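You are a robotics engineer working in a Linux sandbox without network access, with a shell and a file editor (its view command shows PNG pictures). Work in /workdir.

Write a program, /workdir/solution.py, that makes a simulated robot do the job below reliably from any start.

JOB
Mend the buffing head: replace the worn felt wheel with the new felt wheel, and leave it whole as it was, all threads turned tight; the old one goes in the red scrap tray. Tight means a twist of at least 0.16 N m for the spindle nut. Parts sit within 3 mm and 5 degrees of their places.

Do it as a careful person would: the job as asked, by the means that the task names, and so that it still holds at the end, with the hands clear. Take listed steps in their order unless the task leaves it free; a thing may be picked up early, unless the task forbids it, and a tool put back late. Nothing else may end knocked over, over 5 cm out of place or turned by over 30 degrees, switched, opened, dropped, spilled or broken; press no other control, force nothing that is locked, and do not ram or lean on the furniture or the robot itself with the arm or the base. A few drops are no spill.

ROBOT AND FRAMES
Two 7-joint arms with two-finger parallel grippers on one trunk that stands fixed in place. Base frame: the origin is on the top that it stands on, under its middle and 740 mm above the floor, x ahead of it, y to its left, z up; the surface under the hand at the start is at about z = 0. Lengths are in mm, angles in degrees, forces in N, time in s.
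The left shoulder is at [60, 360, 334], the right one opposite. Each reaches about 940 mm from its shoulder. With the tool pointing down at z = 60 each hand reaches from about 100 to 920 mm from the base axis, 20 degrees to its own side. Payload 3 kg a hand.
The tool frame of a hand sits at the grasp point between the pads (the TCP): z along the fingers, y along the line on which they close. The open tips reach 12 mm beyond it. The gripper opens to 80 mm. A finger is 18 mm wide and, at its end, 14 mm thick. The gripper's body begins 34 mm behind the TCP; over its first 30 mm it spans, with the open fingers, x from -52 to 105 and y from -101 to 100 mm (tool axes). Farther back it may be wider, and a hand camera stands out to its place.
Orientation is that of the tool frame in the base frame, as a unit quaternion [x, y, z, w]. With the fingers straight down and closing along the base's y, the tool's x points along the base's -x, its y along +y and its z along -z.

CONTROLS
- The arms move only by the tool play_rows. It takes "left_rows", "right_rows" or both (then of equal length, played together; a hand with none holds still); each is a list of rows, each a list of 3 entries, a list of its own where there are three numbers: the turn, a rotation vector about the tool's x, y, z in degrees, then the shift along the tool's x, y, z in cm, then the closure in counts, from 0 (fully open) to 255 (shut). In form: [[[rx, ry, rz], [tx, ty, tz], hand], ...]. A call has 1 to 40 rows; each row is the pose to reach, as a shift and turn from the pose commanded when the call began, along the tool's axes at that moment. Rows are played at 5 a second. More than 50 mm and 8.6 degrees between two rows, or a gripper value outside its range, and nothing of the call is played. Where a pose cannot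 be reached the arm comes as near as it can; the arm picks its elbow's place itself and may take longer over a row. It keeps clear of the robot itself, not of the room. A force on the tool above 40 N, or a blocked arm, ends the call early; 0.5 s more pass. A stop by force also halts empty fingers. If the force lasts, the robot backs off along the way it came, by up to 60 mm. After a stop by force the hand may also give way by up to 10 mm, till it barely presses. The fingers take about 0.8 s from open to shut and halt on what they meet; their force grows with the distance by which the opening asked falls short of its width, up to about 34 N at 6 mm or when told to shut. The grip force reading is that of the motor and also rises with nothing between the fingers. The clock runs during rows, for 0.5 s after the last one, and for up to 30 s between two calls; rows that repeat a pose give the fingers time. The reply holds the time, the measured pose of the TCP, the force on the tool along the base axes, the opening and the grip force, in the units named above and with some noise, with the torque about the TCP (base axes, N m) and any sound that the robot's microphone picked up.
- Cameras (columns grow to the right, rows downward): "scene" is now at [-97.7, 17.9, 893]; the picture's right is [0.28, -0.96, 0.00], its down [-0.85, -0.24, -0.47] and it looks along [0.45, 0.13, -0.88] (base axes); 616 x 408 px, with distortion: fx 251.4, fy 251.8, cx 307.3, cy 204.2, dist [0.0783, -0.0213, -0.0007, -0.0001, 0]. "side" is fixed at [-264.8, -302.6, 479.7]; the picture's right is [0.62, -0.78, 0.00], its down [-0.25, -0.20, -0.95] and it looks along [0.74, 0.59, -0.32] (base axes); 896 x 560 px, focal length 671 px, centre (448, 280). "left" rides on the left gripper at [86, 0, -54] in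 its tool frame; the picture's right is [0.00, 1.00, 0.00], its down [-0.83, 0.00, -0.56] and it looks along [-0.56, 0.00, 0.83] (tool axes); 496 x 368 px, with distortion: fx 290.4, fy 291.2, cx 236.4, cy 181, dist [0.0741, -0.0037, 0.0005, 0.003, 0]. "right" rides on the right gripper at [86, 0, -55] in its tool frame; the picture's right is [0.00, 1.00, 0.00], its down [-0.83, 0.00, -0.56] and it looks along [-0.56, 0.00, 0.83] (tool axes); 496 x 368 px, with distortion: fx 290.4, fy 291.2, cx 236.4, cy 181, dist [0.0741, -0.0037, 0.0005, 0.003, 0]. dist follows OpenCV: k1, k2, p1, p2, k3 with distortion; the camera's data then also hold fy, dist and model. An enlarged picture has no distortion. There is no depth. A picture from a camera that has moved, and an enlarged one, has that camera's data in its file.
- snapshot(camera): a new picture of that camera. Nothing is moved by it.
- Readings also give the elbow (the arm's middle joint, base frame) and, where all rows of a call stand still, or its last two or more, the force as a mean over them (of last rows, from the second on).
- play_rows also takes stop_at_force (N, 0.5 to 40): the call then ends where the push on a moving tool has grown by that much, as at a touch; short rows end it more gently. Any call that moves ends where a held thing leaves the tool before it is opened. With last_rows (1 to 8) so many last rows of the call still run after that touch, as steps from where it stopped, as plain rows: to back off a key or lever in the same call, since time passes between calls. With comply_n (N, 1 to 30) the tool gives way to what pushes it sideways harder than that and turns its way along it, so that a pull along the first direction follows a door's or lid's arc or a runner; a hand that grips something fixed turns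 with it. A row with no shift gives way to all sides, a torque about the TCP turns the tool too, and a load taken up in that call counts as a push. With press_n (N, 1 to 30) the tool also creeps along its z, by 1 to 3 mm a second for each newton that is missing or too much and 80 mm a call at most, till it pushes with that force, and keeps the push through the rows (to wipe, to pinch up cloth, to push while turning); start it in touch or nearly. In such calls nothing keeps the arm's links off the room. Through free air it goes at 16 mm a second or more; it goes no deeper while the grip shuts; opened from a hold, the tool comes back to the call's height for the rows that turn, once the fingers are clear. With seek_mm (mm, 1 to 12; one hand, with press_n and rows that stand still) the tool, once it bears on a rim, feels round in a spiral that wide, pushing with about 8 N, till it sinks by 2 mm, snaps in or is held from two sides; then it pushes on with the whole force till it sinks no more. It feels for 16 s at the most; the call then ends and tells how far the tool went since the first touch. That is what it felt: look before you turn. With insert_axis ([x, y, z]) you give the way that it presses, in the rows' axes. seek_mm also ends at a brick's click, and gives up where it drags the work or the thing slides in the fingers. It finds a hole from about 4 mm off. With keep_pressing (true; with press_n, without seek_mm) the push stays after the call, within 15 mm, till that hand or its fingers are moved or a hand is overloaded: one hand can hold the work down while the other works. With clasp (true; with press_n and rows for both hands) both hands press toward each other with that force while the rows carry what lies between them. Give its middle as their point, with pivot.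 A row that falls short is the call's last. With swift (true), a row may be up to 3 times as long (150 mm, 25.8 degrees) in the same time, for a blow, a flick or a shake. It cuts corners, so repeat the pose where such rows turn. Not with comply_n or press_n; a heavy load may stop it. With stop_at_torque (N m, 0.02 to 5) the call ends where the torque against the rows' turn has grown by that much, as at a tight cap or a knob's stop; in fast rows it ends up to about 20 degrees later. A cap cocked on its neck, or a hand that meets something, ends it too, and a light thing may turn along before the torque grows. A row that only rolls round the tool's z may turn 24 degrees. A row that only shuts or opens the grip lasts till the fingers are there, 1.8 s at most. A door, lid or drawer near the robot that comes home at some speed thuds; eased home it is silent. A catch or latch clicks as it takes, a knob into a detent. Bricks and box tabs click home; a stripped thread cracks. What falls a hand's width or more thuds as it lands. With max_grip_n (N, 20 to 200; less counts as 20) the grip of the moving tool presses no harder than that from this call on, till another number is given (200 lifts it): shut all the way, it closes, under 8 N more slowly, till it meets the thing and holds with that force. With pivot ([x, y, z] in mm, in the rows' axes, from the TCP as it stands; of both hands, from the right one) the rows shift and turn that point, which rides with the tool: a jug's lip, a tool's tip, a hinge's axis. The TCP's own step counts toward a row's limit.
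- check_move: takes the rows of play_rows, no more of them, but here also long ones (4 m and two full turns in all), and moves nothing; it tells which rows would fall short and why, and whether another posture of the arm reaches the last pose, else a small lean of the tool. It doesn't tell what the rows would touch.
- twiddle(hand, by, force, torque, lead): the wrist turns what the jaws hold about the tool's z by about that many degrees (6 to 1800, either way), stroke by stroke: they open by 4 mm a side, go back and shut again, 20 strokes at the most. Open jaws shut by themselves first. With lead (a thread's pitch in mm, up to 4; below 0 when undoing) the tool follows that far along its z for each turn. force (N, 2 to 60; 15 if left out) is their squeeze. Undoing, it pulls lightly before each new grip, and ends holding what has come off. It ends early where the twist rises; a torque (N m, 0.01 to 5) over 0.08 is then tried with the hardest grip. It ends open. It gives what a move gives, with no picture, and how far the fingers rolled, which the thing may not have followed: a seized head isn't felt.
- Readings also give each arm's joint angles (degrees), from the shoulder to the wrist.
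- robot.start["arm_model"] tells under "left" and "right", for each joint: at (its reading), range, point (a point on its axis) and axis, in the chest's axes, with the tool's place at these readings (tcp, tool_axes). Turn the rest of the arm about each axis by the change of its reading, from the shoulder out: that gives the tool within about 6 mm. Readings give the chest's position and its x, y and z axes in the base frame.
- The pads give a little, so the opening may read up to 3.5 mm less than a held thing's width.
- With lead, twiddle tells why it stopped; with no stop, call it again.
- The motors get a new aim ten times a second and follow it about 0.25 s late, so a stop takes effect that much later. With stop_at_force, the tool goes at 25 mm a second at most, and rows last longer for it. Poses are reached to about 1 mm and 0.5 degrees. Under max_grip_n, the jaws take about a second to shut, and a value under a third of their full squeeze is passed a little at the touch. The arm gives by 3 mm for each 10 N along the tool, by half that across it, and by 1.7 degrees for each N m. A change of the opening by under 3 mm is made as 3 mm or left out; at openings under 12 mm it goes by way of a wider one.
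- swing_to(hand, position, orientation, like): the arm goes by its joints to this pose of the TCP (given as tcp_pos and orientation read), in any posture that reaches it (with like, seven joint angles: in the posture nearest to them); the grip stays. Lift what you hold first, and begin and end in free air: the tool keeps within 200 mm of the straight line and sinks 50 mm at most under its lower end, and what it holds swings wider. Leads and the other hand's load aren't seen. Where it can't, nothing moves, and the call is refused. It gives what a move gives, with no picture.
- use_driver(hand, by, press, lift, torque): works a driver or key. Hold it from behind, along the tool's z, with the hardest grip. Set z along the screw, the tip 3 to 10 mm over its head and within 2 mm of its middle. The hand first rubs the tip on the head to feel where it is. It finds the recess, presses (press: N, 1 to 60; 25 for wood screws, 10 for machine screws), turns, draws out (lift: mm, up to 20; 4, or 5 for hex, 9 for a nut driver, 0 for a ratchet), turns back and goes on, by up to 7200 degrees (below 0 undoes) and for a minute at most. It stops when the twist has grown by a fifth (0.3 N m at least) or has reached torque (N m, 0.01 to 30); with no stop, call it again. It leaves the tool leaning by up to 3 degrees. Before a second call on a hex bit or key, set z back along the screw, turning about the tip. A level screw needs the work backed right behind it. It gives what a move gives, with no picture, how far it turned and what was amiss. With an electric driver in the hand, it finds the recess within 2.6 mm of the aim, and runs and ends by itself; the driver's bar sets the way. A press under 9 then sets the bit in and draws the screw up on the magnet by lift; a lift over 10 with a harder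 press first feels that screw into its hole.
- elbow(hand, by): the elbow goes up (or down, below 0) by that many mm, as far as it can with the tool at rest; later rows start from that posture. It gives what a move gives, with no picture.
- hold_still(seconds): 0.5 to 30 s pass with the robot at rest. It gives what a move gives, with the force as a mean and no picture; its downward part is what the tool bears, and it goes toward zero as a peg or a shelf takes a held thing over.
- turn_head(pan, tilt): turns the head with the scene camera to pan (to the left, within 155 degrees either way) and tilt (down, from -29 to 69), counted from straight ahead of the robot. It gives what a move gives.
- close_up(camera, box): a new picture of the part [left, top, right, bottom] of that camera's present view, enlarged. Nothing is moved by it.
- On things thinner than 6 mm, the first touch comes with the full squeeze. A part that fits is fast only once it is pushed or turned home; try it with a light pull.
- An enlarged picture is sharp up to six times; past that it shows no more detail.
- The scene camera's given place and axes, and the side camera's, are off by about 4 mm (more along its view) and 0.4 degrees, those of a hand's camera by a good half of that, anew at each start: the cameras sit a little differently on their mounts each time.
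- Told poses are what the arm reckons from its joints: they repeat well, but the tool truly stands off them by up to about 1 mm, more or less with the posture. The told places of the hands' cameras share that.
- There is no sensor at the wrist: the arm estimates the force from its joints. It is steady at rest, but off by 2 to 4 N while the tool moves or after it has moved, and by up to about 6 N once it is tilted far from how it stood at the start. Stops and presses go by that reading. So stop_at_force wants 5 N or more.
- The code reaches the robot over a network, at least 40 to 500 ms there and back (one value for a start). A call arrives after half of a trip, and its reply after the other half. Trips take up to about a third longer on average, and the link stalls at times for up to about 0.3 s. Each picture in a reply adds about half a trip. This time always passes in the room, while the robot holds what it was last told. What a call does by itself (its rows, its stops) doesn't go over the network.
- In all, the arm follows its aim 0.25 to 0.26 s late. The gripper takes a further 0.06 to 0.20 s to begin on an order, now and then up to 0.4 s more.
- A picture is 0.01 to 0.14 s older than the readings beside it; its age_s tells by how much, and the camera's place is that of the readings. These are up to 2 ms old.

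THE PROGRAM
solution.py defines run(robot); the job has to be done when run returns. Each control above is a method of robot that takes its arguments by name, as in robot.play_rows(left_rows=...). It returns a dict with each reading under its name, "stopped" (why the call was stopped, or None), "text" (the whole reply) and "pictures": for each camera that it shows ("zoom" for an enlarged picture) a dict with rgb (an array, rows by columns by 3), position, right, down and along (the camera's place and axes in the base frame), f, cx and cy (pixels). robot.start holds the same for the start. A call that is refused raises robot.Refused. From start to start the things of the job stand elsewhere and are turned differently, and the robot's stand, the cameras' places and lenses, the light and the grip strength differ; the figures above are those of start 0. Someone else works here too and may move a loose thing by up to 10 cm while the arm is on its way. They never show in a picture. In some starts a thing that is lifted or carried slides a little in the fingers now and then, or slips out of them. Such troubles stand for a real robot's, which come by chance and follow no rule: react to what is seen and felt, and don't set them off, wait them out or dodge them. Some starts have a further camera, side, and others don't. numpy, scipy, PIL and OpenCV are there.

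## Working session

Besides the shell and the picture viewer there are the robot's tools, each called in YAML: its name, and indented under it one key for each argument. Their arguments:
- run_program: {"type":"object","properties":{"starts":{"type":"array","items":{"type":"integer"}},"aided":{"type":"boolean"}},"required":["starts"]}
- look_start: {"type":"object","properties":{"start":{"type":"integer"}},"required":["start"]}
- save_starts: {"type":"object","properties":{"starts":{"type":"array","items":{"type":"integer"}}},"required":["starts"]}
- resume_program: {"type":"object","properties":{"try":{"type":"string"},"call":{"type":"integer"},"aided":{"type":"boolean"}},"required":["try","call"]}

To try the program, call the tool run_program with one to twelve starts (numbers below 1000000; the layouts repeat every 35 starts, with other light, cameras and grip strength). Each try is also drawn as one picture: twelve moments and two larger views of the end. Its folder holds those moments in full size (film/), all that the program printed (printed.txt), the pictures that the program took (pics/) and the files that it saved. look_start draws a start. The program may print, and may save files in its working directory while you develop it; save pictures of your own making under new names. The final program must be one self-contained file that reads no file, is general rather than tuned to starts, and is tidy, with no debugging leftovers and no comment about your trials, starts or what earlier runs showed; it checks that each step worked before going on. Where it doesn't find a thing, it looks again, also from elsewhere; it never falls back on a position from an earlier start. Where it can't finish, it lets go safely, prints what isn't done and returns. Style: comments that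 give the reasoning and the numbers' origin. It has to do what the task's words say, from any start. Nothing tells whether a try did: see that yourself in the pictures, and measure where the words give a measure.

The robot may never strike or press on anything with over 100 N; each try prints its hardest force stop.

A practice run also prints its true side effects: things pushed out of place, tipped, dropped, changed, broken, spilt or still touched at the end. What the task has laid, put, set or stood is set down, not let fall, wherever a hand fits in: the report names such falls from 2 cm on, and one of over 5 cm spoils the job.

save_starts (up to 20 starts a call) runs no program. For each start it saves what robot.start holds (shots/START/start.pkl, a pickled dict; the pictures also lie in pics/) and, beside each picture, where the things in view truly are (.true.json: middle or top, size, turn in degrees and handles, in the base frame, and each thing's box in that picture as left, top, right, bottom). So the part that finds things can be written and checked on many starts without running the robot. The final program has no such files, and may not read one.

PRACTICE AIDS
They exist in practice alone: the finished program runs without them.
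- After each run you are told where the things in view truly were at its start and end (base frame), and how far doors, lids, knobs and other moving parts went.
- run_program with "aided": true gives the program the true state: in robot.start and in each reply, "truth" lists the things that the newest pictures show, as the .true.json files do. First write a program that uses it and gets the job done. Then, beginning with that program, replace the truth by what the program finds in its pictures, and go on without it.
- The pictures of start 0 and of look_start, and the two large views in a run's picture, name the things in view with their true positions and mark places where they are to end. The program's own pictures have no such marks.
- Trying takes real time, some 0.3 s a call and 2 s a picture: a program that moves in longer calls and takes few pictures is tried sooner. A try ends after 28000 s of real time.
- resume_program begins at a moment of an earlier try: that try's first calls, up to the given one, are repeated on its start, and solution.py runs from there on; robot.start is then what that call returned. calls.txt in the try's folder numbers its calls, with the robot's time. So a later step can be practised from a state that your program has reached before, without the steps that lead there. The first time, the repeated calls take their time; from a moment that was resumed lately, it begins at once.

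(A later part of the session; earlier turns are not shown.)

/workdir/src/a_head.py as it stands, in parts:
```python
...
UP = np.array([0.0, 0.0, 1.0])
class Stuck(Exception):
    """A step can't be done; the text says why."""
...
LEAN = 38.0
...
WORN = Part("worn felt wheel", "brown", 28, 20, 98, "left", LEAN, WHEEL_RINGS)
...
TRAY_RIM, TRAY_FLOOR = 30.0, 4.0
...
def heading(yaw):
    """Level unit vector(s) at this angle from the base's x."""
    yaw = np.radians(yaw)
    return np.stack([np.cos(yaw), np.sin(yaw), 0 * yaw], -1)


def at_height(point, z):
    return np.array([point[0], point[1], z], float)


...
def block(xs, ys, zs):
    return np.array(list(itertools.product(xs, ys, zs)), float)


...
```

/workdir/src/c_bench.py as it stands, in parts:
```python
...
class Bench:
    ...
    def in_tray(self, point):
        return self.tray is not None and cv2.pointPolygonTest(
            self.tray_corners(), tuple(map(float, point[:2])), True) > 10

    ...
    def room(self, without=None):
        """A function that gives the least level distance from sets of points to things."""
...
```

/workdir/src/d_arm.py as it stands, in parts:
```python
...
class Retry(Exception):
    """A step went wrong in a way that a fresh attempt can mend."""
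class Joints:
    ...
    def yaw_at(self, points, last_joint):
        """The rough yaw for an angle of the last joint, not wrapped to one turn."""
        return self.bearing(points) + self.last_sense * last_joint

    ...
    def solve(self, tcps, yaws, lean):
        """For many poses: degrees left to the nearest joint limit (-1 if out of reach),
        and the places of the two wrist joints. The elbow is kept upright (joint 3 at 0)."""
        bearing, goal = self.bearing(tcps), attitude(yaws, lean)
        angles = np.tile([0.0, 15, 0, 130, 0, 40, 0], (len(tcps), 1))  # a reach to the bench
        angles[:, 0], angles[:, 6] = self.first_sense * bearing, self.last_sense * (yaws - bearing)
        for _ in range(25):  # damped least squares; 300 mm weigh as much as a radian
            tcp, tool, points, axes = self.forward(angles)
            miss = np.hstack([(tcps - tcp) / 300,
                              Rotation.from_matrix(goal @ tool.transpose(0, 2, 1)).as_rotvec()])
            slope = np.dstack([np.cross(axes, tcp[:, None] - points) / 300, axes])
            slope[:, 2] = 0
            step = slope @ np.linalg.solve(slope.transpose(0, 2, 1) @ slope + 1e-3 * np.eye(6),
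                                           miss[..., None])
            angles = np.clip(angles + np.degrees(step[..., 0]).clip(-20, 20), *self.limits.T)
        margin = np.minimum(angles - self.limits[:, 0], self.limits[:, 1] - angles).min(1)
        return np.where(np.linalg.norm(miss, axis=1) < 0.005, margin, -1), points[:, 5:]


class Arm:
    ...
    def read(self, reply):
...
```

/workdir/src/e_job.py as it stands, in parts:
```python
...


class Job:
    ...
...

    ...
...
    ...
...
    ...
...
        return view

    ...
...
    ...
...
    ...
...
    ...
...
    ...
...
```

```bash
        return reply

    def move(self, tcp, yaw=None, lean=None, step=40.0, guard=None):
        """Go straight to a pose in rows of 'step' mm; True if it was reached.

        With a guard (N) the move is slow and ends at a touch. Rows are reckoned from
        the measured pose, so each move also takes out the last one's small error.
        """
        start = np.array([self.yaw, self.lean])
        turn = np.array([self.yaw if yaw is None else yaw, self.lean if lean is None else lean]) - start
        shift = self.axes.T @ (tcp - self.tcp)
        roll = Rotation.from_matrix(attitude(*start).T @ self.axes).as_rotvec()
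        count = int(max(np.linalg.norm(shift) / step,
                        (np.linalg.norm(turn) + np.degrees(np.linalg.norm(roll))) / 8)) + 1
        rows = []
        for part in np.arange(1, count + 1) / count:
            axes = attitude(*(start + part * turn)) @ Rotation.from_rotvec((1 - part) * roll).as_matrix()
            rows.append([Rotation.from_matrix(self.axes.T @ axes).as_rotvec(degrees=True).tolist(),
                         (part * shift / 10).tolist(), self.closure])
        if self.play(rows[:40], **({"stop_at_force": guard} if guard else {}))["stopped"]:
            return False
        if count > 40:
            return self.move(tcp, *(start + turn), step, guard)
        return np.linalg.norm(tcp - self.tcp) < 8

    def set_jaws(self, opening):
        self.closure = round(255 * (1 - min(opening, 80) / 80))
        self.load = None
        self.play([[[0, 0, 0], [0, 0, 0], self.closure]] * 2)

    def grip(self, part):
        self.set_jaws(0)
        if not self.holds(part):
            raise Retry(f"the jaws shut to {self.opening:.0f} mm, which isn't its width")
        self.load = part

    def release(self, part):
        self.set_jaws(2 * part.radius + 14)

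    def twiddle(self, **turn):
        """Turn the nut. The jaws end open, or shut on it if it has come off."""
        reply = self.read(self.robot.twiddle(hand=self.side, force=30, **turn))
        self.closure = 255 if self.holds(NUT) else round(255 * (1 - self.opening / 80))
        return reply

    def view(self, picture):
        view = View(picture, self.axes @ self.camera_error)
        view.clear -= view.silhouette(
            [self.tcp + finger @ self.axes.T for finger in finger_outlines(self.opening)])
        return view

    def snapshot(self):
        view = self.view(self.robot.snapshot(camera=self.side)["pictures"][self.side])
        if self.load:
            below = self.tcp - (self.load.height + 6) * UP
            view.clear *= 1 - view.silhouette([cylinder(below, self.load.radius + 4, self.load.height + 10)])
        return view

    def jaws_close_up(self):
        return self.view(self.robot.close_up(camera=self.side, box=self.jaws_box)["pictures"]["zoom"])
E
cat > src/e_job.py <<'E'


# --------------------------------------------------------------------- the job

TRAVEL = 215.0    # TCP height at which a held part passes 20 over the spindle's tip
OVER_ALL = 300.0  # and at which the fingers pass over the leaflet
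TRAY_LEAN = 28.0  # at 38 the plug box behind the palm would land on the tray's rim
ATTEMPTS = 6      # for each step
# Where a hand goes to look down on the bench, the two main places first.
LOOKOUTS = (("left", (400, 330)), ("right", (330, -40)), ("left", (330, 120)),
            ("left", (400, 520)), ("right", (400, -200)), ("right", (280, 160)))
X_AND_Y = np.eye(3)[:2]
WRIST = np.vstack([circle(58, 0, 8), circle(42, -42, 8), [[0, 0, -60]]])  # a joint's housing


def grip_point(part, base, yaw, lean):
    """The TCP for a grip on a part whose underside has its middle at 'base'.

    The fingers' lowest corner stays 2 above what the part lies on. A leaning hand
    stands 2 back, which puts the middle of its pads on the part's diameter.
    """
    tilt = np.radians(lean)
    return base + (12 * np.cos(tilt) + 9 * np.sin(tilt) + 2) * UP + 2 * (lean > 0) * heading(yaw)


def hand_points(tcps, yaws, leans, opening):
    """Points on the hand's outside, for many poses."""
    outline = np.vstack([HAND_BODY, *finger_outlines(min(opening, 80))])
    return tcps[:, None] + outline @ attitude(yaws, leans).transpose(0, 2, 1)


class Job:
    def __init__(self, robot):
        self.robot = robot
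        self.arms = {side: Arm(robot, side) for side in ("left", "right")}
        self.arm = self.arms["left"]  # the one at work; the other stands aside
        self.bench = Bench()
        # An arm's told pose is off by up to 1 with its posture. So each keeps one yaw
        # at the spindle, and its own measure of where the spindle stands.
        self.spindle_yaw, self.axis = {}, {}

    # ---- getting about

    def use(self, side):
        for other in self.arms.values():
            if other.side != side:
                self.stand_aside(other)
        self.arm = self.arms[side]

    def stand_aside(self, arm):
        shoulder = arm.joints.shoulder
        rest = np.array([shoulder[0] + 330, shoulder[1] + np.sign(shoulder[1]) * 130, 400])
        if np.linalg.norm(arm.tcp - rest) > 20:
            self.travel(rest, 0, 0, arm)

    def travel(self, tcp, yaw, lean, arm=None):
        """Rise as far as the things on the way ask, then cross to a pose at TRAVEL or above."""
        arm = arm or self.arm
        room, along = self.bench.room(), np.linspace(0, 1, 25)
        for level in (TRAVEL, 255, OVER_ALL):
            ends = [at_height(end, max(end[2], level)) for end in (arm.tcp, tcp)]
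            path = hand_points(np.linspace(*ends, len(along)), arm.yaw + along * (yaw - arm.yaw),
                               arm.lean + along * (lean - arm.lean), 80)
            if room(path).min() > 15:
                break
        if ends[0][2] > arm.tcp[2] + 3:
            arm.move(ends[0])
        if not arm.move(ends[1], yaw, lean):
            raise Retry("the hand didn't get where it was sent")
        if ends[1][2] > tcp[2]:
            arm.move(tcp)

    def rise(self):
        self.arm.move(at_height(self.arm.tcp, max(self.arm.tcp[2], TRAVEL)), step=25)

    def rate(self, side, lean, part, bases, without):
        """For a grip at each of these places: the best yaw and its merit (-inf if none will do).

        Room round the hand and travel left in the joints count alike, up to 25 of each.
        """
        joints, room = self.arms[side].joints, self.bench.room(without)
        rolls = np.arange(joints.limits[6, 0] + 29, joints.limits[6, 1] - 20, 15)
        yaws = joints.yaw_at(bases[:, None], rolls)
        tcps = grip_point(part, bases[:, None], yaws, lean).reshape(-1, 3)
        gap = room(hand_points(tcps, yaws.ravel(), lean, 2 * part.radius + 20))
        merit = np.full(len(tcps), -np.inf)
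        roomy = gap > 7
        if roomy.any():
            low, turns = tcps[roomy], yaws.ravel()[roomy]
            margin, wrists = joints.solve(low, turns, lean)
            high = np.column_stack([low[:, :2], np.full(len(low), TRAVEL)])
            margin = np.minimum(margin, joints.solve(high, turns, lean)[0])
            gap = np.minimum(gap[roomy], room((wrists[:, :, None] + WRIST).reshape(len(low), -1, 3)))
            merit[roomy] = np.where((margin > 3) & (gap > 7),
                                    np.minimum(gap, 25) + np.minimum(margin, 25), -np.inf)
        merit = merit.reshape(yaws.shape) - 0.03 * np.abs(rolls)
        return yaws[np.arange(len(bases)), merit.argmax(1)], merit.max(1)

    def grip_yaw(self, side, lean, part, base, without):
        yaws, merit = self.rate(side, lean, part, base[None], without)
        return yaws[0] if merit[0] > -np.inf else None

    # ---- looking

    def look(self):
        view = self.arm.snapshot()
        self.bench.update(view)
        return view

    def look_from(self, side, xy):
        self.use(side)
        self.travel(at_height(xy, 330), 0, 35)
        return self.look()

    def survey(self):
        """Find the head, the tray and the new wheel, and map the free bench."""
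        scene = View(self.robot.start["pictures"]["scene"])
        self.bench.head = find_head(scene)
        self.bench.update(scene)
        for count, lookout in enumerate(LOOKOUTS, 1):
            head = find_head(self.look_from(*lookout))
            if head is not None:
                self.bench.head = head
            missing = [name for name, place in (("head", self.bench.head), ("tray", self.bench.tray),
                                                (NEW.name, self.bench.loose[NEW])) if place is None]
            if count >= 2 and not missing:
                return
        raise Stuck("not found: " + ", ".join(missing))

    def find(self, part):
        """Where a loose part lies. If that isn't known, look for it from one place after another."""
        for lookout in sorted(LOOKOUTS, key=lambda each: np.linalg.norm(self.arm.tcp[:2] - each[1])):
            if self.bench.loose.setdefault(part) is None:
                self.look_from(*lookout)
        if self.bench.loose[part] is None:
            raise Retry("it is nowhere to be seen")
        return self.bench.loose[part]

    def shows(self, view, part, top):
        """Whether a top face of this part's colour shows there."""
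        face = top + np.array([circle(r) for r in np.linspace(7.5, part.radius - 1.5, 4)])
        seen = view.sample(view.clear, face)
        return (view.sample(view.mask([part.colour]), face) * seen).sum() > 0.5 * max(seen.sum(), 30)

    def pose_in_jaws(self, part):
        """The middle of the held part's top face, and its pitch about the closing line."""
        arm = self.arm
        top = arm.tcp - grip_point(part, -part.height * UP, arm.yaw, arm.lean * (arm.lean > 10))
        closing = arm.axes[:, 1]
        top, pitch, _ = fit_rings(arm.jaws_close_up(), part, top, [heading(arm.yaw), UP, closing],
                                  [7, 8, 0], closing, 18)
        return top, pitch

    # ---- on the bench

    def pick(self, part, side, lean):
        """Take a part from the bench. It is looked at again from above and from close by."""
        base = self.find(part)
        yaw = self.grip_yaw(side, lean, part, base, part)
        self.use(side)
        arm = self.arm
        arm.set_jaws(2 * part.radius + 20)
        self.travel(at_height(base, TRAVEL), yaw, lean)
        self.look()
        seen = self.bench.loose[part]
        if seen is None or np.linalg.norm(seen - base) > 10:
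            return  # it has been moved, so the grip is planned anew
        arm.move(grip_point(part, seen, yaw, lean) + 40 * UP, yaw, lean, step=30)
        view = arm.snapshot()
        top, _, _ = fit_rings(view, part, seen + part.height * UP, X_AND_Y, [7, 7])
        if not self.shows(view, part, top):
            self.rise()
            self.look()
            return
        tcp = grip_point(part, top - part.height * UP, yaw, lean)
        if not (arm.move(tcp + 20 * UP, yaw, lean, step=10, guard=10)
                and arm.move(tcp, yaw, lean, step=5, guard=10)):
            raise Retry("the fingers met something on the way down")
        arm.grip(part)
        del self.bench.loose[part]
        self.bench.free |= distance_map(top) < part.radius + 10
        self.rise()

    def fetch(self, part, side, lean):
        """Get a loose part into this hand. If it lies awkwardly, another grip moves it first."""
        for _ in range(ATTEMPTS):
            base = self.find(part)
            grips = [(side, lean), *itertools.product(self.arms, (0, 20, LEAN))]
            grip = next((grip for grip in grips
                         if self.grip_yaw(*grip, part, base, part) is not None), None)
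            if grip is None:
                self.look_from("left" if base[1] > 100 else "right", base[:2] + [35, 0])
                continue
            self.pick(part, *grip)
            if self.arm.load:
                if grip == (side, lean):
                    return
                self.park(part, side, lean)
        raise Stuck("no hand gets at it")

    def set_down(self, part, base, lean):
        """Lower the held part till it touches, and only then let go."""
        arm, yaw = self.arm, self.arm.yaw
        tcp = grip_point(part, base, yaw, lean)
        arm.move(tcp + 45 * UP, yaw, lean, step=30)
        arm.move(tcp - 5 * UP, step=5, guard=6)
        if arm.tcp[2] > tcp[2] + 17:  # more than a slide or a tilt in the jaws can explain
            raise Retry("something is in the way under it")
        arm.release(part)
        self.bench.loose[part] = base
        self.rise()
        self.look()

    def park(self, part, next_side, next_lean):
        """Set the held part on free bench where the given grip can take it up again."""
        arm = self.arm
        lean = arm.lean * (arm.lean > 10)
        for _ in range(ATTEMPTS):
            spots = np.insert(GRID[::12, ::12].reshape(-1, 2), 2, 0, axis=1)
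            space = self.bench.room()(spots[:, None]) - part.radius
            # Away from the other parts, which need room for a leaning hand, yet a short carry.
            apart = np.min([np.linalg.norm(spots - base, axis=1) for _, base in self.bench.placed()]
                           + [np.full(len(spots), 130)], 0)
            worth = 0.5 * apart + 0.5 * np.minimum(space, 45) - 0.08 * np.linalg.norm(
                spots[:, :2] - self.bench.head, axis=1)
            order = [i for i in np.argsort(-worth)
                     if space[i] > 18 and not self.bench.in_tray(spots[i])][:150]
            if not order:
                break
            yaws, merit = self.rate(arm.side, lean, part, spots[order], None)
            if next_side != arm.side or abs(next_lean - lean) > 5:
                merit = np.minimum(merit, self.rate(next_side, next_lean, part, spots[order], None)[1])
            best = (merit + worth[order]).argmax()
            if merit[best] == -np.inf:
                break
            spot, yaw = spots[order[best]], yaws[best]
            self.travel(at_height(spot, TRAVEL), yaw, lean)
            self.look()
            room = self.bench.room()
            hand = hand_points(grip_point(part, spot, yaw, lean)[None], [yaw], lean, 2 * part.radius + 14)
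            if room(spot[None]) > part.radius + 8 and room(hand)[0] > 4:
                return self.set_down(part, spot, lean)
        raise Stuck("there is no free place to put it")

    def scrap(self):
        """Set the worn wheel, which is in the jaws, into the tray."""
        for _ in range(ATTEMPTS):
            middle = at_height(self.bench.tray[0], TRAY_FLOOR)
            yaw = self.grip_yaw(self.arm.side, TRAY_LEAN, WORN, middle + 5 * UP, None)
            if yaw is None:
                return self.park(WORN, "left" if self.arm.side == "right" else "right", TRAY_LEAN)
            # Stop 90 short, so that the wheel doesn't hide the tray from the camera.
            self.travel(at_height(middle + 90 * heading(yaw), TRAVEL), yaw, TRAY_LEAN)
            self.look()
            if np.linalg.norm(self.bench.tray[0] - middle[:2]) < 15:
                middle = at_height(self.bench.tray[0], TRAY_FLOOR)
                self.travel(at_height(middle, TRAVEL), yaw, TRAY_LEAN)
                return self.set_down(WORN, middle, TRAY_LEAN)
        raise Stuck("the tray can't be made out")

    # ---- at the spindle

    def over_spindle(self, part):
        side = part.side
        self.use(side)
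        if side not in self.axis:
            lowest = WORN if part.lean else MOP
            self.spindle_yaw[side] = self.grip_yaw(
                side, part.lean, lowest, at_height(self.bench.head, lowest.seat), STACK)
            if self.spindle_yaw[side] is None:
                raise Stuck(f"the {side} hand has no room at the spindle")
        yaw = self.spindle_yaw[side]
        tcp = grip_point(part, at_height(self.axis.get(side, self.bench.head), 0), yaw, part.lean)
        self.travel(at_height(tcp, TRAVEL), yaw, part.lean)

    def seen_on_spindle(self, part):
        """The middle of the part's underside if it is uppermost on the spindle, else None."""
        self.over_spindle(part)
        self.arm.set_jaws(2 * part.radius + 20)
        view = self.arm.snapshot()
        if part.side not in self.axis:
            home = at_height(self.bench.head, part.seat + part.height)
            top, _, _ = fit_rings(view, part, home, X_AND_Y, [12, 12])
            if not self.shows(view, part, top):
                raise Retry("it isn't to be seen on the spindle")
            self.axis[part.side] = self.bench.head = top[:2]
        else:
            midway = at_height(self.axis[part.side], (part.seat + TIP) / 2 + part.height)
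            top, _, _ = fit_rings(view, part, midway, [UP], [(TIP - part.seat) / 2 + 2])
        return top - part.height * UP if self.shows(view, part, top) else None

    def reach_round(self, part, base):
        """Bring the open jaws down round a part on the spindle."""
        arm, yaw = self.arm, self.spindle_yaw[part.side]
        if base[2] < part.seat + 4:  # heights seen from above are rough; its seat is exact
            base = at_height(base, max(part.seat, base[2] if part is NUT else 0))
        tcp = grip_point(part, base, yaw, part.lean)
        for above in (20, 0):
            if not arm.move(tcp + above * UP, yaw, part.lean, step=5, guard=10):
                raise Retry("the fingers met something on the way down")

    def slide(self, z):
        """Run the held part along the spindle to this TCP height. True if it got within 3.

        Where it binds, the chamfers push it toward the axis: ease off and follow that push.
        """
        arm = self.arm
        goal = at_height(arm.tcp, z)
        sense, unloaded = np.sign(z - arm.tcp[2]), arm.force
        for guard in (8, 9, 11, 13, 16):
            if arm.move(goal + sense * UP, step=5, guard=guard) or sense * (z - arm.tcp[2]) < 3:
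                return True
            push = at_height(arm.force - unloaded, 0)
            goal = at_height(arm.tcp + push / max(np.linalg.norm(push), 3), z)
            arm.move(at_height(goal, arm.tcp[2] - 2 * sense), step=5)
        return False

    def unscrew(self, base):
        """Undo the nut till it is in the jaws. One call makes 2.5 of the 6 turns."""
        arm = self.arm
        for _ in range(ATTEMPTS):
            self.reach_round(NUT, base)
            arm.twiddle(by=-1800, lead=-PITCH)
            if arm.holds(NUT):
                arm.load = NUT
                return
            base = self.seen_on_spindle(NUT)
            if base is None:
                raise Retry("it is no longer on the spindle")
        raise Stuck("it doesn't come off")

    def tighten(self):
        """Run the nut down till the twist stops it on its seat.

        0.27 N m leaves room over the 0.16 asked for the reading's noise of 0.07.
        """
        arm, stopped = self.arm, False
        for _ in range(ATTEMPTS):
            reply = arm.twiddle(by=1800, lead=PITCH, torque=0.27)
            arm.load = None
            stopped = "twist" in (reply["stopped"] or "")
            base = self.seen_on_spindle(NUT)
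            if base is None:
                raise Retry("it is no longer on the spindle")
            if stopped and base[2] < NUT.seat + 1:
                return
            self.reach_round(NUT, base)
        raise Stuck("it doesn't run down to its seat")

    # ---- the steps. Each starts with empty hands and looks for itself where its part is.

    def take_off(self, part):
        if self.bench.loose.get(part) is None:
            base = self.seen_on_spindle(part)
            if base is not None:
                self.bench.loose.pop(part, None)
                if part is NUT:
                    self.unscrew(base)
                else:
                    self.reach_round(part, base)
                    self.arm.grip(part)
                if not self.slide(TRAVEL - 10):
                    raise Stuck("it sticks on the spindle")
                if part is WORN:
                    self.scrap()
                else:
                    self.park(part, part.side, part.lean)
        self.find(part)

    def put_in_tray(self, part):
        while not self.bench.in_tray(self.find(part)):
            middle = at_height(self.bench.tray[0], TRAY_FLOOR + 5)
            side = next((side for side in self.arms
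                         if self.grip_yaw(side, TRAY_LEAN, part, middle, None) is not None), None)
            if side is None:
                raise Stuck("no hand reaches into the tray")
            self.fetch(part, side, TRAY_LEAN)
            self.scrap()

    def put_on(self, part):
        base = None if self.bench.loose.get(part) is not None else self.seen_on_spindle(part)
        if base is None:
            self.fetch(part, part.side, part.lean)
            self.thread(part)
        else:
            self.bench.loose.pop(part, None)
            self.reach_round(part, base)
            self.arm.grip(part)
            if part is not NUT and not self.slide(self.arm.tcp[2] - base[2] + part.seat - 2):
                raise Stuck("it sticks on the spindle")
        if part is NUT:
            return self.tighten()
        self.arm.release(part)
        base = self.seen_on_spindle(part)
        if base is None or base[2] > part.seat + 4:
            raise Retry("it isn't seen on its seat")

    def thread(self, part):
        """Bring the held part over the spindle, as it truly sits in the jaws, and down."""
        self.over_spindle(part)
        arm, yaw = self.arm, self.spindle_yaw[part.side]
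        top, pitch = self.pose_in_jaws(part)
        if abs(pitch) > 5:
            raise Retry("it has tipped in the jaws")
        lean = arm.lean - pitch
        level = attitude(yaw, lean) @ arm.axes.T
        held = level @ (top - arm.tcp) - part.height * UP  # from the TCP to its underside
        axis = self.axis[part.side]
        for above in (9, 3):  # the joints have 0.7 of play, which stays put once they run one way
            arm.move(at_height(axis, TIP + above) - held, yaw, lean, step=5)
        # The nut only sinks as far as the thread's first turn, 7 under the tip.
        seat = TIP - 7 if part is NUT else part.seat
        if not self.slide(seat - held[2] - 1):
            arm.move(at_height(arm.tcp, TRAVEL), step=5, guard=20)
            raise Retry("it doesn't go down the spindle")

    def step(self, action, part):
        for _ in range(ATTEMPTS):
            try:
                return action(part)
            except Retry as trouble:
                print(f"{part.name}: {trouble}; trying again")
                self.free_hand(part)
        raise Stuck("too many attempts failed")

    def free_hand(self, part):
        """After a mishap: set down what is still held, and get the hand up and clear."""
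        arm = self.arm
        if arm.load and arm.holds(arm.load):
            try:
                self.rise()
                return self.park(arm.load, part.side, part.lean)
            except Retry:
                return self.free_hand(part)
        arm.set_jaws(2 * part.radius + 20)
        self.rise()


def run(robot):
    job = Job(robot)
    steps = [(job.take_off, part) for part in (NUT, FLANGE, MOP, COLLAR, WORN)]
    steps += [(job.put_in_tray, WORN)]
    steps += [(job.put_on, part) for part in (NEW, COLLAR, MOP, FLANGE, NUT)]
    job.survey()
    for action, part in steps:
        job.step(action, part)
    job.use(None) if False else None
    job.stand_aside(job.arm)
E
cat > dev.py <<'E'


# ===== development logging (not part of the final program) =====
import functools, time as _t
def _r(x):
    if isinstance(x, np.ndarray): return np.round(x,1).tolist() if x.size<8 else '[..]'
    if isinstance(x, (float,np.floating)): return round(float(x),2)
    if isinstance(x, Part): return x.name.split()[0] if 'wheel' in x.name else x.name.split()[-1]
    if isinstance(x, (tuple,list)): return [_r(y) for y in x]
    if isinstance(x, dict): return {k:_r(v) for k,v in x.items() if k in ('stopped','fingers rolled','strokes','t')}
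    if isinstance(x, View): return 'V'
    return x
_st={'n':0,'t':0,'truth':None,'pic':None}
class _Robot:
    def __init__(s,r): s._r=r; s.start=r.start; s.Refused=r.Refused
    def __getattr__(s,k):
        f=getattr(s._r,k)
        def g(**kw):
            rep=f(**kw); _st['n']+=1; _st['t']=rep.get('t',_st['t'])
            if rep.get('pictures'):
                _st['truth']=rep.get('truth'); _st['pic']=_st['n']
            if rep.get('stopped'): print('      #%d STOP %s'%(_st['n'],rep['stopped'][:150]))
            for l in rep['text'].split('\n'):
                if any(w in l for w in('sound','heard','reach','short')) and not l.startswith('stopped'): print('      #%d TEXT %s'%(_st['n'],l[:200]))
            return rep
        return g
def _tr(name):
    for x in _st['truth'] or []:
        if x['name']==name: return (x.get('centre'),x.get('tilt'))
    return ''
def _wrap(cls,name,post=None,pre=False):
    f=getattr(cls,name)
    @functools.wraps(f)
    def g(s,*a,**k):
        if pre: print('#%d t=%.0f %s %s'%(_st['n'],_st['t'],name,_r(a)))
        r=f(s,*a,**k)
        if post: print('   #%d %s'%(_st['n'],post(s,r,a,k)))
        return r
    setattr(cls,name,g)
_wrap(Arm,'move',lambda s,r,a,k:'  %s move %s -> err %s yaw %.1f lean %.1f F %s w %.1f %s %s'%(s.side[0],_r(a[0]),_r(s.tcp-a[0]),s.yaw,s.lean,_r(s.force),s.opening,'' if r else 'SHORT',np.round(s.angles).astype(int).tolist() if 'step' not in k else ''))
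_wrap(Arm,'grip',lambda s,r,a,k:'grip w %.1f F %s tcp %s'%(s.opening,_r(s.force),_r(s.tcp)))
_wrap(Arm,'twiddle',lambda s,r,a,k:'twiddle %s %s tcp %s w %.1f J %s'%(k,_r(r),_r(s.tcp),s.opening,np.round(s.angles).astype(int).tolist()))
_wrap(Job,'look',lambda s,r,a,k:'look: tray %s %s'%(_r(s.bench.tray),{_r(p):_r(b) for p,b in s.bench.loose.items()}))
for _n in('take_off','put_on','put_in_tray','park','pick','scrap','thread','tighten','unscrew','free_hand','look_from','slide'): _wrap(Job,_n,pre=True)
_fit=fit_rings
def fit_rings(view,part,top,shifts,*a):
    r=_fit(view,part,top,shifts,*a)
    print('   #%d FIT %s dof%d from %s -> %s pitch %.1f contrast %.2f shows %s | truth %s'%(_st['n'],_r(part),len(shifts),_r(top),_r(r[0]),r[1],r[2],Job.shows(None,view,part,r[0]),_tr(part.name)))
    return r
_run=run
def run(robot):
    _run(_Robot(robot))
    print('END t=%.0f calls=%d'%(_st['t'],_st['n']))
E
cat > mk.sh <<'E'
#!/bin/bash
# mk.sh [dev.py ...] : build solution.py
cd /workdir; cat src/*.py "$@" > solution.py; python -m pyflakes solution.py 2>/dev/null; python -c "import solution"
E
./mk.sh
cat > t2.py <<'E'
# offline planning check on scene pictures only
import sys,pickle,time,os,json,glob
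from solution import *
class R: pass
for s in map(int,sys.argv[1:]):
    r=R(); r.start=pickle.load(open(f'shots/{s}/start.pkl','rb')); j=Job(r); b=j.bench
    T={}
    for f in glob.glob(f'shots/{s}/pics/*.true.json'):
        for t in json.load(open(f))['things']: T[t['name']]=t
    b.head=np.array(T['spindle nut']['centre'][:2]); t=T['red scrap tray']; b.tray=(np.array((t.get('top') or t['centre'])[:2]),t['yaw'])
    b.loose[NEW]=at_height(T['new felt wheel']['centre'],0)
    sh=b.head-[365,210]; L=T['buffing head leaflet']; G=GRID-sh
    b.free=(G[...,0]>115)&(G[...,0]<740)&(G[...,1]>-185)&(G[...,1]<735)&(distance_map(np.array([60,360]))>90)
    d=GRID-L['centre'][:2]; u=heading(np.array(L['yaw']))[:2]; b.free&=~((abs(d@u)<210)&(abs(d@[-u[1],u[0]])<97))
    t0=time.time(); o=[]
    for name,side,lean,part,base,wo in(('spR','right',0,MOP,at_height(b.head,134),STACK),('spL','left',LEAN,WORN,at_height(b.head,98),STACK),('newL','left',LEAN,NEW,b.loose[NEW],NEW),('newR','right',0,NEW,b.loose[NEW],NEW),('trayL','left',28,WORN,at_height(b.tray[0],9),None),('trayR','right',28,WORN,at_height(b.tray[0],9),None)):
        y,m=j.rate(side,lean,part,base[None],wo); o.append('%s %4.0f/%4.0f'%(name,y[0],m[0]))
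        if name=='trayL' and m[0]>-99: o.append('look %.0f'%j.arms['left'].joints.solve(at_height(base+90*heading(y[0]),215)[None],y,28)[0][0])
    print(s,' '.join(o),'%.1fs'%(time.time()-t0))
E
python t2.py $(seq 0 34)
```

```text
0 spR   62/  50 spL  -26/  50 newL  -54/  50 newR   63/  50 trayL    5/  23 look 29 trayR  176/  33 0.7s
1 spR   62/  50 spL  -26/  50 newL  -59/  50 newR   60/  49 trayL -208/-inf trayR  136/  34 0.7s
2 spR   62/  50 spL  -26/  50 newL -147/  47 newR   16/  49 trayL   32/  26 look 31 trayR  207/  32 0.7s
3 spR   62/  50 spL  -26/  50 newL -230/-inf newR   43/  47 trayL   -4/  34 look 38 trayR  204/  32 0.6s
4 spR   62/  50 spL  -26/  50 newL  -70/  49 newR   67/  50 trayL   -2/  15 look 20 trayR   -1/  34 0.6s
5 spR   62/  50 spL  -26/  50 newL -148/  47 newR   16/  49 trayL   -4/  28 look 34 trayR  235/  33 0.6s
6 spR   62/  50 spL  -26/  50 newL  -61/  50 newR   60/  46 trayL   -1/  21 look 27 trayR  178/  26 0.5s
7 spR   62/  50 spL  -26/  50 newL  -60/  50 newR  145/  48 trayL    6/  20 look 25 trayR  193/  35 0.6s
8 spR   62/  50 spL  -26/  50 newL  -55/  50 newR   52/  50 trayL   34/  21 look 26 trayR  209/  32 0.6s
9 spR   62/  50 spL  -26/  50 newL  -61/  50 newR   55/  50 trayL  -14/  36 look 44 trayR  248/-inf 0.5s
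10 spR   62/  50 spL  -26/  50 newL  -73/  49 newR   70/  49 trayL   -5/  27 look 34 trayR  190/  30 0.5s
11 spR   62/  50 spL  -26/  50 newL  -48/  50 newR   53/  50 trayL   17/  35 look 43 trayR  234/  25 0.8s
12 spR   62/  50 spL  -26/  50 newL  -88/  49 newR   86/  47 trayL    8/  27 look 35 trayR  205/  31 0.8s
13 spR   62/  50 spL  -26/  50 newL  -58/  50 newR   64/  50 trayL   21/  36 look 43 trayR  202/  32 0.6s
14 spR   62/  50 spL  -26/  50 newL  -26/  49 newR   56/  50 trayL   41/  24 look 28 trayR  222/  32 0.6s
15 spR   62/  50 spL  -26/  50 newL -109/  48 newR   62/  50 trayL   -8/  32 look 39 trayR  188/  32 0.5s
16 spR   62/  50 spL  -26/  50 newL  -92/  49 newR   58/  50 trayL   41/  33 look 35 trayR  219/  31 0.5s
17 spR   72/  50 spL  -26/  38 newL  -63/  49 newR  111/  49 trayL  -85/  17 look 22 trayR  157/  35 0.5s
18 spR   62/  50 spL  -26/  50 newL  -69/  50 newR   64/  50 trayL   -2/  32 look 37 trayR  190/  22 0.5s
19 spR   62/  50 spL  -26/  50 newL  -80/  49 newR   60/  50 trayL   -4/  35 look 41 trayR  203/  29 0.6s
20 spR   62/  50 spL  -26/  50 newL  -99/  49 newR   66/  50 trayL   42/  35 look 38 trayR  219/  32 0.5s
21 spR   64/  50 spL  -18/  50 newL  -52/  50 newR   56/  50 trayL   45/  29 look 33 trayR  221/  30 0.5s
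22 spR   62/  50 spL  -26/  50 newL  -22/  33 newR  167/  40 trayL   32/  32 look 36 trayR  172/  29 0.6s
23 spR   62/  50 spL  -26/  50 newL  -80/  49 newR   61/  50 trayL   34/  22 look 27 trayR  209/  31 0.5s
24 spR   62/  50 spL  -26/  50 newL  -56/  50 newR   64/  50 trayL    6/  20 look 25 trayR  193/  33 0.5s
25 spR   62/  50 spL  -26/  50 newL  -55/  49 newR  153/  32 trayL   14/  29 look 33 trayR  191/  28 0.5s
26 spR   62/  50 spL  -26/  50 newL -103/  43 newR   88/  38 trayL   -5/  33 look 41 trayR  203/  31 0.5s
27 spR   62/  50 spL  -26/  50 newL  -53/  50 newR   56/  50 trayL  -17/  17 look 22 trayR  163/  33 0.6s
28 spR   62/  50 spL  -26/  50 newL  -55/  50 newR   51/  50 trayL -192/-inf trayR    0/  34 0.6s
29 spR   62/  50 spL  -26/  50 newL  -81/  49 newR   62/  50 trayL   36/  23 look 27 trayR  221/  32 0.5s
30 spR   64/  50 spL  -18/  50 newL  -44/  50 newR  148/  48 trayL    9/  24 look 32 trayR  254/-inf 0.5s
31 spR   62/  50 spL  -26/  50 newL  -48/  50 newR  146/  48 trayL    9/  19 look 26 trayR  208/  34 0.5s
32 spR   62/  50 spL  -26/  50 newL  -22/  49 newR  179/  47 trayL   32/  26 look 31 trayR  174/  31 0.6s
33 spR   62/  50 spL  -26/  50 newL  -48/  50 newR   53/  50 trayL  -10/  18 look 23 trayR  179/  33 0.6s
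34 spR   62/  50 spL  -26/  50 newL  -46/  50 newR   39/  50 trayL    3/  21 look 27 trayR  194/  31 0.6s
```

```bash
cd /workdir && cat > t3.py <<'E'
exec(open('t2.py').read().split("    t0=time.time()")[0]+'''
    J=j.arms['left'].joints; room=b.room(None)
    for lean in (28,35):
      base=at_height(b.tray[0],9); yaws=J.yaw_at(base,np.arange(-120,100,15.)); low=grip_point(WORN,base[None],yaws,lean)
      g=room(hand_points(low,yaws,lean,70)); m,w=J.solve(low,yaws,lean); hi=low*[1,1,0]+215*UP; m2,_=J.solve(hi,yaws,lean)
      print(s,lean); print(np.round(np.array([yaws,g,m,m2,room((w[:,:,None]+WRIST).reshape(len(low),-1,3))])).astype(int))
''')
E
python t3.py 1 28 4 17
```

```text
1 28
[[-148 -133 -118 -103  -88  -73  -58  -43  -28  -13    2   17   32   47
    62]
 [   0    0    2    0    0    0    8   13   11   12   11   14    0    0
     2]
 [  -1   -1   -1   -1    0    1    1    1    1    1    1    1    0   -1
    -1]
 [  -1   -1   -1   -1   -1   -1    1    3    3    3    1   -1   -1   -1
    -1]
 [  53   55   61   59   48   35   27   21   18   18   21   29   40   51
    59]]
1 35
[[-148 -133 -118 -103  -88  -73  -58  -43  -28  -13    2   17   32   47
    62]
 [   0    0    2    0    0    0    0    2    4    7    4    4    0    0
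     2]
 [  -1   -1    0    2    3    4    5    6    6    6    5    4    3    2
     0]
 [  -1   -1   -1   -1   -1    3    5    7    7    7    5    3   -1   -1
    -1]
 [  44   42   48   59   46   31   19   10    7    7   13   24   38   52
    68]]
28 28
[[-132 -117 -102  -87  -72  -57  -42  -27  -12    3   18   33   48   63
    78]
 [   0    0    0    5   11   13   11   11   13   12    0    4    2    3
     2]
 [  -1   -1   -1    0    1    1    2    2    2    2    2    1    1    0
    -1]
 [  -1   -1   -1   -1   -1    0    2    3    4    3    2    0   -1   -1
    -1]
 [  67   60   54   44   34   25   21   22   32   43   56   69   82   86
    76]]
28 35
[[-132 -117 -102  -87  -72  -57  -42  -27  -12    3   18   33   48   63
    78]
 [   0    0    0    2    0    0    5   10    2    2    0    0    0    2
     0]
 [  -1   -1    1    2    4    5    6    7    7    7    6    5    4    2
     1]
 [  -1   -1   -1   -1    0    3    6    7    8    7    6    3    0   -1
    -1]
 [  63   65   54   40   26   16   11   14   24   39   55   71   87   88
    74]]
4 28
[[-122 -107  -92  -77  -62  -47  -32  -17   -2   13   28   43   58   73
    88]
 [   2    2    5   11   13   11   11   11   13    7    3    2    2    2
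     5]
 [  -1    1    1    2    3    3    4    4    4    4    4    3    3    2
     1]
 [  -1   -1   -1   -1   -1    2    4    5    6    5    4    2   -1   -1
    -1]
 [  69   59   48   38   34   37   43   50   63   75   88  101  111  104
    91]]
4 35
[[-122 -107  -92  -77  -62  -47  -32  -17   -2   13   28   43   58   73
    88]
 [   0    0    3    0    0    8   10    0    0    5    0    0    0    0
     3]
 [  -1    1    2    4    5    7    8    9    9    9    8    7    5    4
     2]
 [  -1   -1   -1   -1    2    5    8    9   10    9    8    5    2   -1
    -1]
 [  65   56   42   30   24   26   34   44   57   73   89  105  117  106
    94]]
17 28
[[-190 -175 -160 -145 -130 -115 -100  -85  -70  -55  -40  -25  -10    5
    20]
 [  10    4    3    4    2    5   10   14   11   11    8    0   10    4
     3]
 [   1    2    3    4    4    5    6    6    6    6    6    5    4    4
     3]
 [  -1   -1   -1   -1    1    4    6    7    8    7    6    4    1   -1
    -1]
 [  40   40   42   48   57   67   78   90   91   81   70   58   45   32
    27]]
17 35
[[-190 -175 -160 -145 -130 -115 -100  -85  -70  -55  -40  -25  -10    5
    20]
 [   0    0    0    2    0    0    0    3    3   12    2    0    0    0
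     0]
 [   1    2    4    6    7    9   10   11   11   11   10    9    7    6
     4]
 [  -1   -1   -1    0    4    7   10   11   12   11   10    7    4    0
    -1]
 [  27   27   31   36   46   59   73   88  100   88   72   57   41   27
    16]]
```

```bash
cd /workdir && python - <<'E'
import re
def sub(f,a,b,n=1):
    s=open(f).read(); assert s.count(a)>=1,(f,a); open(f,'w').write(s.replace(a,b))
f='src/d_arm.py'
sub(f,'''        and the places of the two wrist joints. The elbow is kept upright (joint 3 at 0)."""''','''        and points along the forearm and wrist. The elbow is kept upright (joint 3 at 0)."""''')
sub(f,'''        return np.where(np.linalg.norm(miss, axis=1) < 0.005, margin, -1), points[:, 5:]''','''        forearm = np.linspace(points[:, 3], points[:, 5], 6, axis=1)[:, 3:]
        return (np.where(np.linalg.norm(miss, axis=1) < 0.005, margin, -1),
                np.hstack([forearm, points[:, 6:]]))''')
f='src/e_job.py'
sub(f,'2 * (lean > 0) * heading(yaw)','2 * lean / LEAN * heading(yaw)')
sub(f,'arm.lean * (arm.lean > 10)','arm.lean')
sub(f,'(margin > 3)','(margin > 4)')
s=open(f).read()
a=s.index('    def scrap(self):'); b=s.index('    # ---- at the spindle')
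s=s[:a]+'''    def tray_plan(self):
        """How to set a wheel into the tray: the hand, its lean, the spot and the yaw.

        A tray close to the left shoulder is in reach at its far end only, or of the right hand.
        """
        xy, turn = self.bench.tray
        offsets = block(np.linspace(-20, 20, 5), (-10, 0, 10), (0,))
        spots = at_height(xy, TRAY_FLOOR) + Rotation.from_euler("z", turn, degrees=True).apply(offsets)
        for side, lean in (("left", TRAY_LEAN), ("right", 0), ("right", TRAY_LEAN)):
            yaws, merit = self.rate(side, lean, WORN, spots + 3 * UP, WORN)
            best = (merit - 0.15 * np.linalg.norm(offsets, axis=1)).argmax()
            if merit[best] > -np.inf:
                return side, lean, spots[best], yaws[best]
        raise Stuck("no hand reaches into the tray")

    def scrap(self):
        """Take the held wheel to the tray, or to where the hand for that can get it."""
        for _ in range(ATTEMPTS):
            side, lean, spot, yaw = self.tray_plan()
            if side != self.arm.side or abs(lean - self.arm.lean) > 15:
                return self.park(WORN, side, lean)
            # Stop 90 short, so that the wheel doesn't hide the tray from the camera.
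            before = self.bench.tray[0]
            self.travel(at_height(spot + 90 * heading(yaw) * (lean > 0), TRAVEL), yaw, lean)
            self.look()
            if np.linalg.norm(self.bench.tray[0] - before) < 5:
                self.travel(at_height(spot, TRAVEL), yaw, lean)
                return self.set_down(WORN, spot, lean)
        raise Stuck("the tray doesn't stay put")

'''+s[b:]
a=s.index('    def put_in_tray'); b=s.index('    def put_on')
s=s[:a]+'''    def put_in_tray(self, part):
        if not self.bench.in_tray(self.find(part)):
            self.fetch(part, *self.tray_plan()[:2])
            self.scrap()
            if not self.bench.in_tray(self.find(part)):
                raise Retry("it isn't seen in the tray")

'''+s[b:]
s=s.replace("    job.use(None) if False else None\n","")
open(f,'w').write(s)
s=open('t2.py').read()
s=s.replace(",('trayL','left',28,WORN,at_height(b.tray[0],9),None),('trayR','right',28,WORN,at_height(b.tray[0],9),None))",")").replace("    print(s,' '.join(o)","    p=j.tray_plan(); print(s,p[:2],np.round(p[2][:2]-b.tray[0]),round(p[3]),j.arms[p[0]].joints.solve(p[2][None]+20*UP,np.array([p[3]]),p[1])[0].round(),' '.join(o)")
open('t2.py','w').write(s)
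E
./mk.sh dev.py; python t2.py $(seq 0 34)
```

```text
0 ('left', 28.0) [8. 5.] 21 [14.] spR   62/  50 spL  -26/  50 newL  -54/  50 newR   63/  50 0.6s
1 ('right', 0) [0. 0.] 196 [54.] spR   62/  50 spL  -26/  50 newL  -59/  50 newR   60/  49 0.7s
2 ('left', 28.0) [10. -1.] 1 [16.] spR   62/  50 spL  -26/  50 newL -147/  47 newR   16/  49 0.5s
3 ('left', 28.0) [9. 4.] 11 [23.] spR   62/  50 spL  -26/  50 newL -230/-inf newR   43/  47 0.5s
4 ('left', 28.0) [ 8. -6.] -19 [5.] spR   62/  50 spL  -26/  50 newL  -70/  49 newR   67/  50 0.5s
5 ('left', 28.0) [9. 4.] 11 [19.] spR   62/  50 spL  -26/  50 newL -148/  47 newR   16/  49 0.5s
6 ('left', 28.0) [ 8. -6.] -32 [10.] spR   62/  50 spL  -26/  50 newL  -61/  50 newR   60/  46 0.5s
7 ('left', 28.0) [ 9. -4.] -10 [9.] spR   62/  50 spL  -26/  50 newL  -60/  50 newR  145/  48 0.5s
8 ('left', 28.0) [10.  0.] 18 [12.] spR   62/  50 spL  -26/  50 newL  -55/  50 newR   52/  50 0.6s
9 ('left', 28.0) [0. 0.] 16 [29.] spR   62/  50 spL  -26/  50 newL  -61/  50 newR   55/  50 0.6s
10 ('left', 28.0) [ 9. -5.] -21 [17.] spR   62/  50 spL  -26/  50 newL  -73/  49 newR   70/  49 0.6s
11 ('left', 28.0) [0. 0.] 17 [25.] spR   62/  50 spL  -26/  50 newL  -48/  50 newR   53/  50 0.5s
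12 ('left', 28.0) [9. 4.] 24 [19.] spR   62/  50 spL  -26/  50 newL  -88/  49 newR   86/  47 0.5s
13 ('left', 28.0) [0. 0.] -9 [25.] spR   62/  50 spL  -26/  50 newL  -58/  50 newR   64/  50 0.5s
14 ('left', 28.0) [10.  2.] 10 [16.] spR   62/  50 spL  -26/  50 newL  -26/  49 newR   56/  50 0.5s
15 ('left', 28.0) [10. -3.] -8 [23.] spR   62/  50 spL  -26/  50 newL -109/  48 newR   62/  50 0.5s
16 ('left', 28.0) [0. 0.] 11 [21.] spR   62/  50 spL  -26/  50 newL  -92/  49 newR   58/  50 0.5s
17 ('left', 28.0) [ 6. -8.] -55 [7.] spR   72/  50 spL  -26/  38 newL  -63/  49 newR  111/  49 0.5s
18 ('left', 28.0) [ 9. -5.] -19 [21.] spR   62/  50 spL  -26/  50 newL  -69/  50 newR   64/  50 0.5s
19 ('left', 28.0) [9. 5.] 27 [25.] spR   62/  50 spL  -26/  50 newL  -80/  49 newR   60/  50 0.5s
20 ('left', 28.0) [0. 0.] 12 [24.] spR   62/  50 spL  -26/  50 newL  -99/  49 newR   66/  50 0.5s
21 ('left', 28.0) [10.  2.] 0 [20.] spR   64/  50 spL  -18/  50 newL  -52/  50 newR   56/  50 0.5s
22 ('left', 28.0) [10.  0.] 2 [24.] spR   62/  50 spL  -26/  50 newL  -22/  33 newR  167/  40 0.5s
23 ('left', 28.0) [10.  1.] 18 [13.] spR   62/  50 spL  -26/  50 newL  -80/  49 newR   61/  50 0.5s
24 ('left', 28.0) [0. 0.] -24 [8.] spR   62/  50 spL  -26/  50 newL  -56/  50 newR   64/  50 0.5s
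25 ('left', 28.0) [ 9. -4.] -2 [17.] spR   62/  50 spL  -26/  50 newL  -55/  49 newR  153/  32 0.5s
26 ('left', 28.0) [0. 0.] 10 [24.] spR   62/  50 spL  -26/  50 newL -103/  43 newR   88/  38 0.5s
27 ('left', 28.0) [9. 3.] 29 [7.] spR   62/  50 spL  -26/  50 newL  -53/  50 newR   56/  50 0.5s
28 ('right', 0) [0. 0.] 180 [47.] spR   62/  50 spL  -26/  50 newL  -55/  50 newR   51/  50 0.6s
29 ('left', 28.0) [0. 0.] 6 [13.] spR   62/  50 spL  -26/  50 newL  -81/  49 newR   62/  50 0.6s
30 ('left', 28.0) [ 8. -6.] -22 [14.] spR   64/  50 spL  -18/  50 newL  -44/  50 newR  148/  48 0.5s
31 ('left', 28.0) [10. -1.] 8 [11.] spR   62/  50 spL  -26/  50 newL  -48/  50 newR  146/  48 0.5s
32 ('left', 28.0) [10.  1.] 2 [18.] spR   62/  50 spL  -26/  50 newL  -22/  49 newR  179/  47 0.5s
33 ('left', 28.0) [ 8. -6.] -26 [8.] spR   62/  50 spL  -26/  50 newL  -48/  50 newR   53/  50 0.5s
34 ('left', 28.0) [ 9. -3.] 2 [12.] spR   62/  50 spL  -26/  50 newL  -46/  50 newR   39/  50 0.5s
```

run_program:
  starts: [0]
  aided: true

```text
start 0: the program ran to its end; ended at 710 s after 250 calls; force stops 0; side effects: none; picture: runs/012_start0/film.png
truly, at the start (base frame, mm): new felt wheel middle [278.0, 64.0, 10.0], turned 58.0 degrees; spacer collar middle [365.0, 210.0, 126.0], turned -90.0 degrees; cotton mop middle [365.0, 210.0, 143.0], turned -90.0 degrees; clamping flange middle [365.0, 210.0, 157.0], turned -90.0 degrees; spindle nut middle [365.0, 210.0, 169.0], turned -90.0 degrees; worn felt wheel middle [365.0, 210.0, 108.0], turned -90.0 degrees; red scrap tray top [309.0, 380.0, 4.0], turned -57.0 degrees; buffing head leaflet middle [586.0, 186.0, 133.0], turned -100.0 degrees
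truly, at the end (base frame, mm): new felt wheel middle [365.0, 210.0, 108.0], turned 115.0 degrees; spacer collar middle [365.0, 210.0, 126.0], turned -79.0 degrees; cotton mop middle [365.0, 210.0, 143.0], turned -121.0 degrees; clamping flange middle [365.0, 210.0, 157.0], turned -101.0 degrees; spindle nut middle [365.0, 210.0, 169.0], turned 149.0 degrees; worn felt wheel middle [319.0, 387.0, 14.0], turned -47.0 degrees; red scrap tray top [309.0, 380.0, 4.0], turned -57.0 degrees; sunglasses leaflet middle [629.0, -480.0, 133.0], turned -90.0 degrees; red scrap tray middle [309.0, 380.0, 15.0], turned -57.0 degrees; lens rest middle [355.0, -680.0, 12.0], turned -90.0 degrees; black sunglass front middle [355.0, -265.0, 24.0], turned -90.0 degrees; brown sunglass front middle [429.0, -265.0, 24.0], turned -90.0 degrees
d': None, 't': 592.9, 'fingers rolled': 990.0, 'strokes': 7} tcp [365.0, 209.9, 181.0] w 48.4 J [52, 27, 10, 104, -7, 49, 95]
   #232   r move [365.0, 209.9, 215.0] -> err [-0.1, -0.5, 0.3] yaw -29.0 lean -0.3 F [1.9, 1.3, -0.7] w 48.4  [52, 24, 11, 103, -6, 53, 94]
   #233   r move [365.1, 209.7, 215.0] -> err [0.3, 0.7, -0.4] yaw 62.0 lean -0.1 F [3.2, 0.4, 1.0] w 48.4  [40, 26, 25, 103, -13, 53, 8]
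   #235 FIT nut dof1 from [365.1, 209.7, 184.8] -> [365.1, 209.7, 180.8] pitch 0.0 contrast 0.55 shows True | truth ([365.0, 210.0, 173.0], 0)
   #236   r move [365.1, 209.7, 199.8] -> err [-0.1, -0.6, 0.2] yaw 61.8 lean -0.1 F [2.0, 1.0, 0.1] w 52.6  
   #237   r move [365.1, 209.7, 179.8] -> err [-0.2, 0.0, -0.1] yaw 61.8 lean -0.1 F [2.3, 2.6, 1.0] w 52.6  
   #238 twiddle {'by': 1800, 'lead': 1.25, 'torque': 0.27} {'stopped': None, 't': 666.7, 'fingers rolled': 1000.0, 'strokes': 7} tcp [364.9, 209.7, 176.5] w 47.6 J [56, 27, 6, 106, -3, 47, 102]
   #239   r move [364.9, 209.7, 215.0] -> err [-0.3, -0.8, -0.6] yaw -38.8 lean 0.4 F [1.8, 1.2, 0.2] w 47.6  [56, 24, 6, 104, -3, 52, 102]
   #240   r move [365.1, 209.7, 215.0] -> err [0.6, 0.9, 0.4] yaw 62.4 lean 0.3 F [2.5, 1.6, 0.6] w 47.6  [43, 26, 22, 103, -11, 54, 7]
   #242 FIT nut dof1 from [365.1, 209.7, 184.8] -> [365.1, 209.7, 177.2] pitch 0.0 contrast 0.61 shows True | truth ([365.0, 210.0, 170.0], 0)
   #243   r move [365.1, 209.7, 196.2] -> err [-0.3, -0.2, -0.0] yaw 61.8 lean 0.2 F [2.4, 0.8, 1.0] w 52.6  
   #244   r move [365.1, 209.7, 176.2] -> err [-0.1, 0.1, 0.2] yaw 61.8 lean -0.2 F [1.5, 1.2, 0.6] w 52.6  
      #245 STOP the twist at the wrist rose to the torque asked for
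   #245 twiddle {'by': 1800, 'lead': 1.25, 'torque': 0.27} {'stopped': 'the twist at the wrist rose to the torque asked for', 't': 702.1, 'fingers rolled': 180.0, 'strokes': 4} tcp [365.0, 210.1, 176.0] w 48.8 J [36, 30, 28, 105, -18, 49, -29]
   #246   r move [365.0, 210.1, 215.0] -> err [0.0, -0.5, -0.1] yaw 102.3 lean -0.5 F [2.0, 3.1, -0.1] w 48.8  [35, 27, 30, 104, -16, 53, -31]
   #247   r move [365.1, 209.7, 215.0] -> err [-0.4, 1.1, -0.1] yaw 61.8 lean -0.2 F [1.0, 2.0, 0.6] w 48.8  [41, 26, 23, 103, -12, 53, 8]
   #249 FIT nut dof1 from [365.1, 209.7, 184.8] -> [365.1, 209.7, 176.9] pitch 0.0 contrast 0.62 shows True | truth ([365.0, 210.0, 169.0], 0)
   #250   r move [389.8, -490.0, 400.0] -> err [-0.1, 0.1, 1.4] yaw 0.2 lean -0.0 F [2.6, 1.4, -0.3] w 51.5  [-1, -39, -16, 143, -10, 75, -12]
END t=710 calls=250
```

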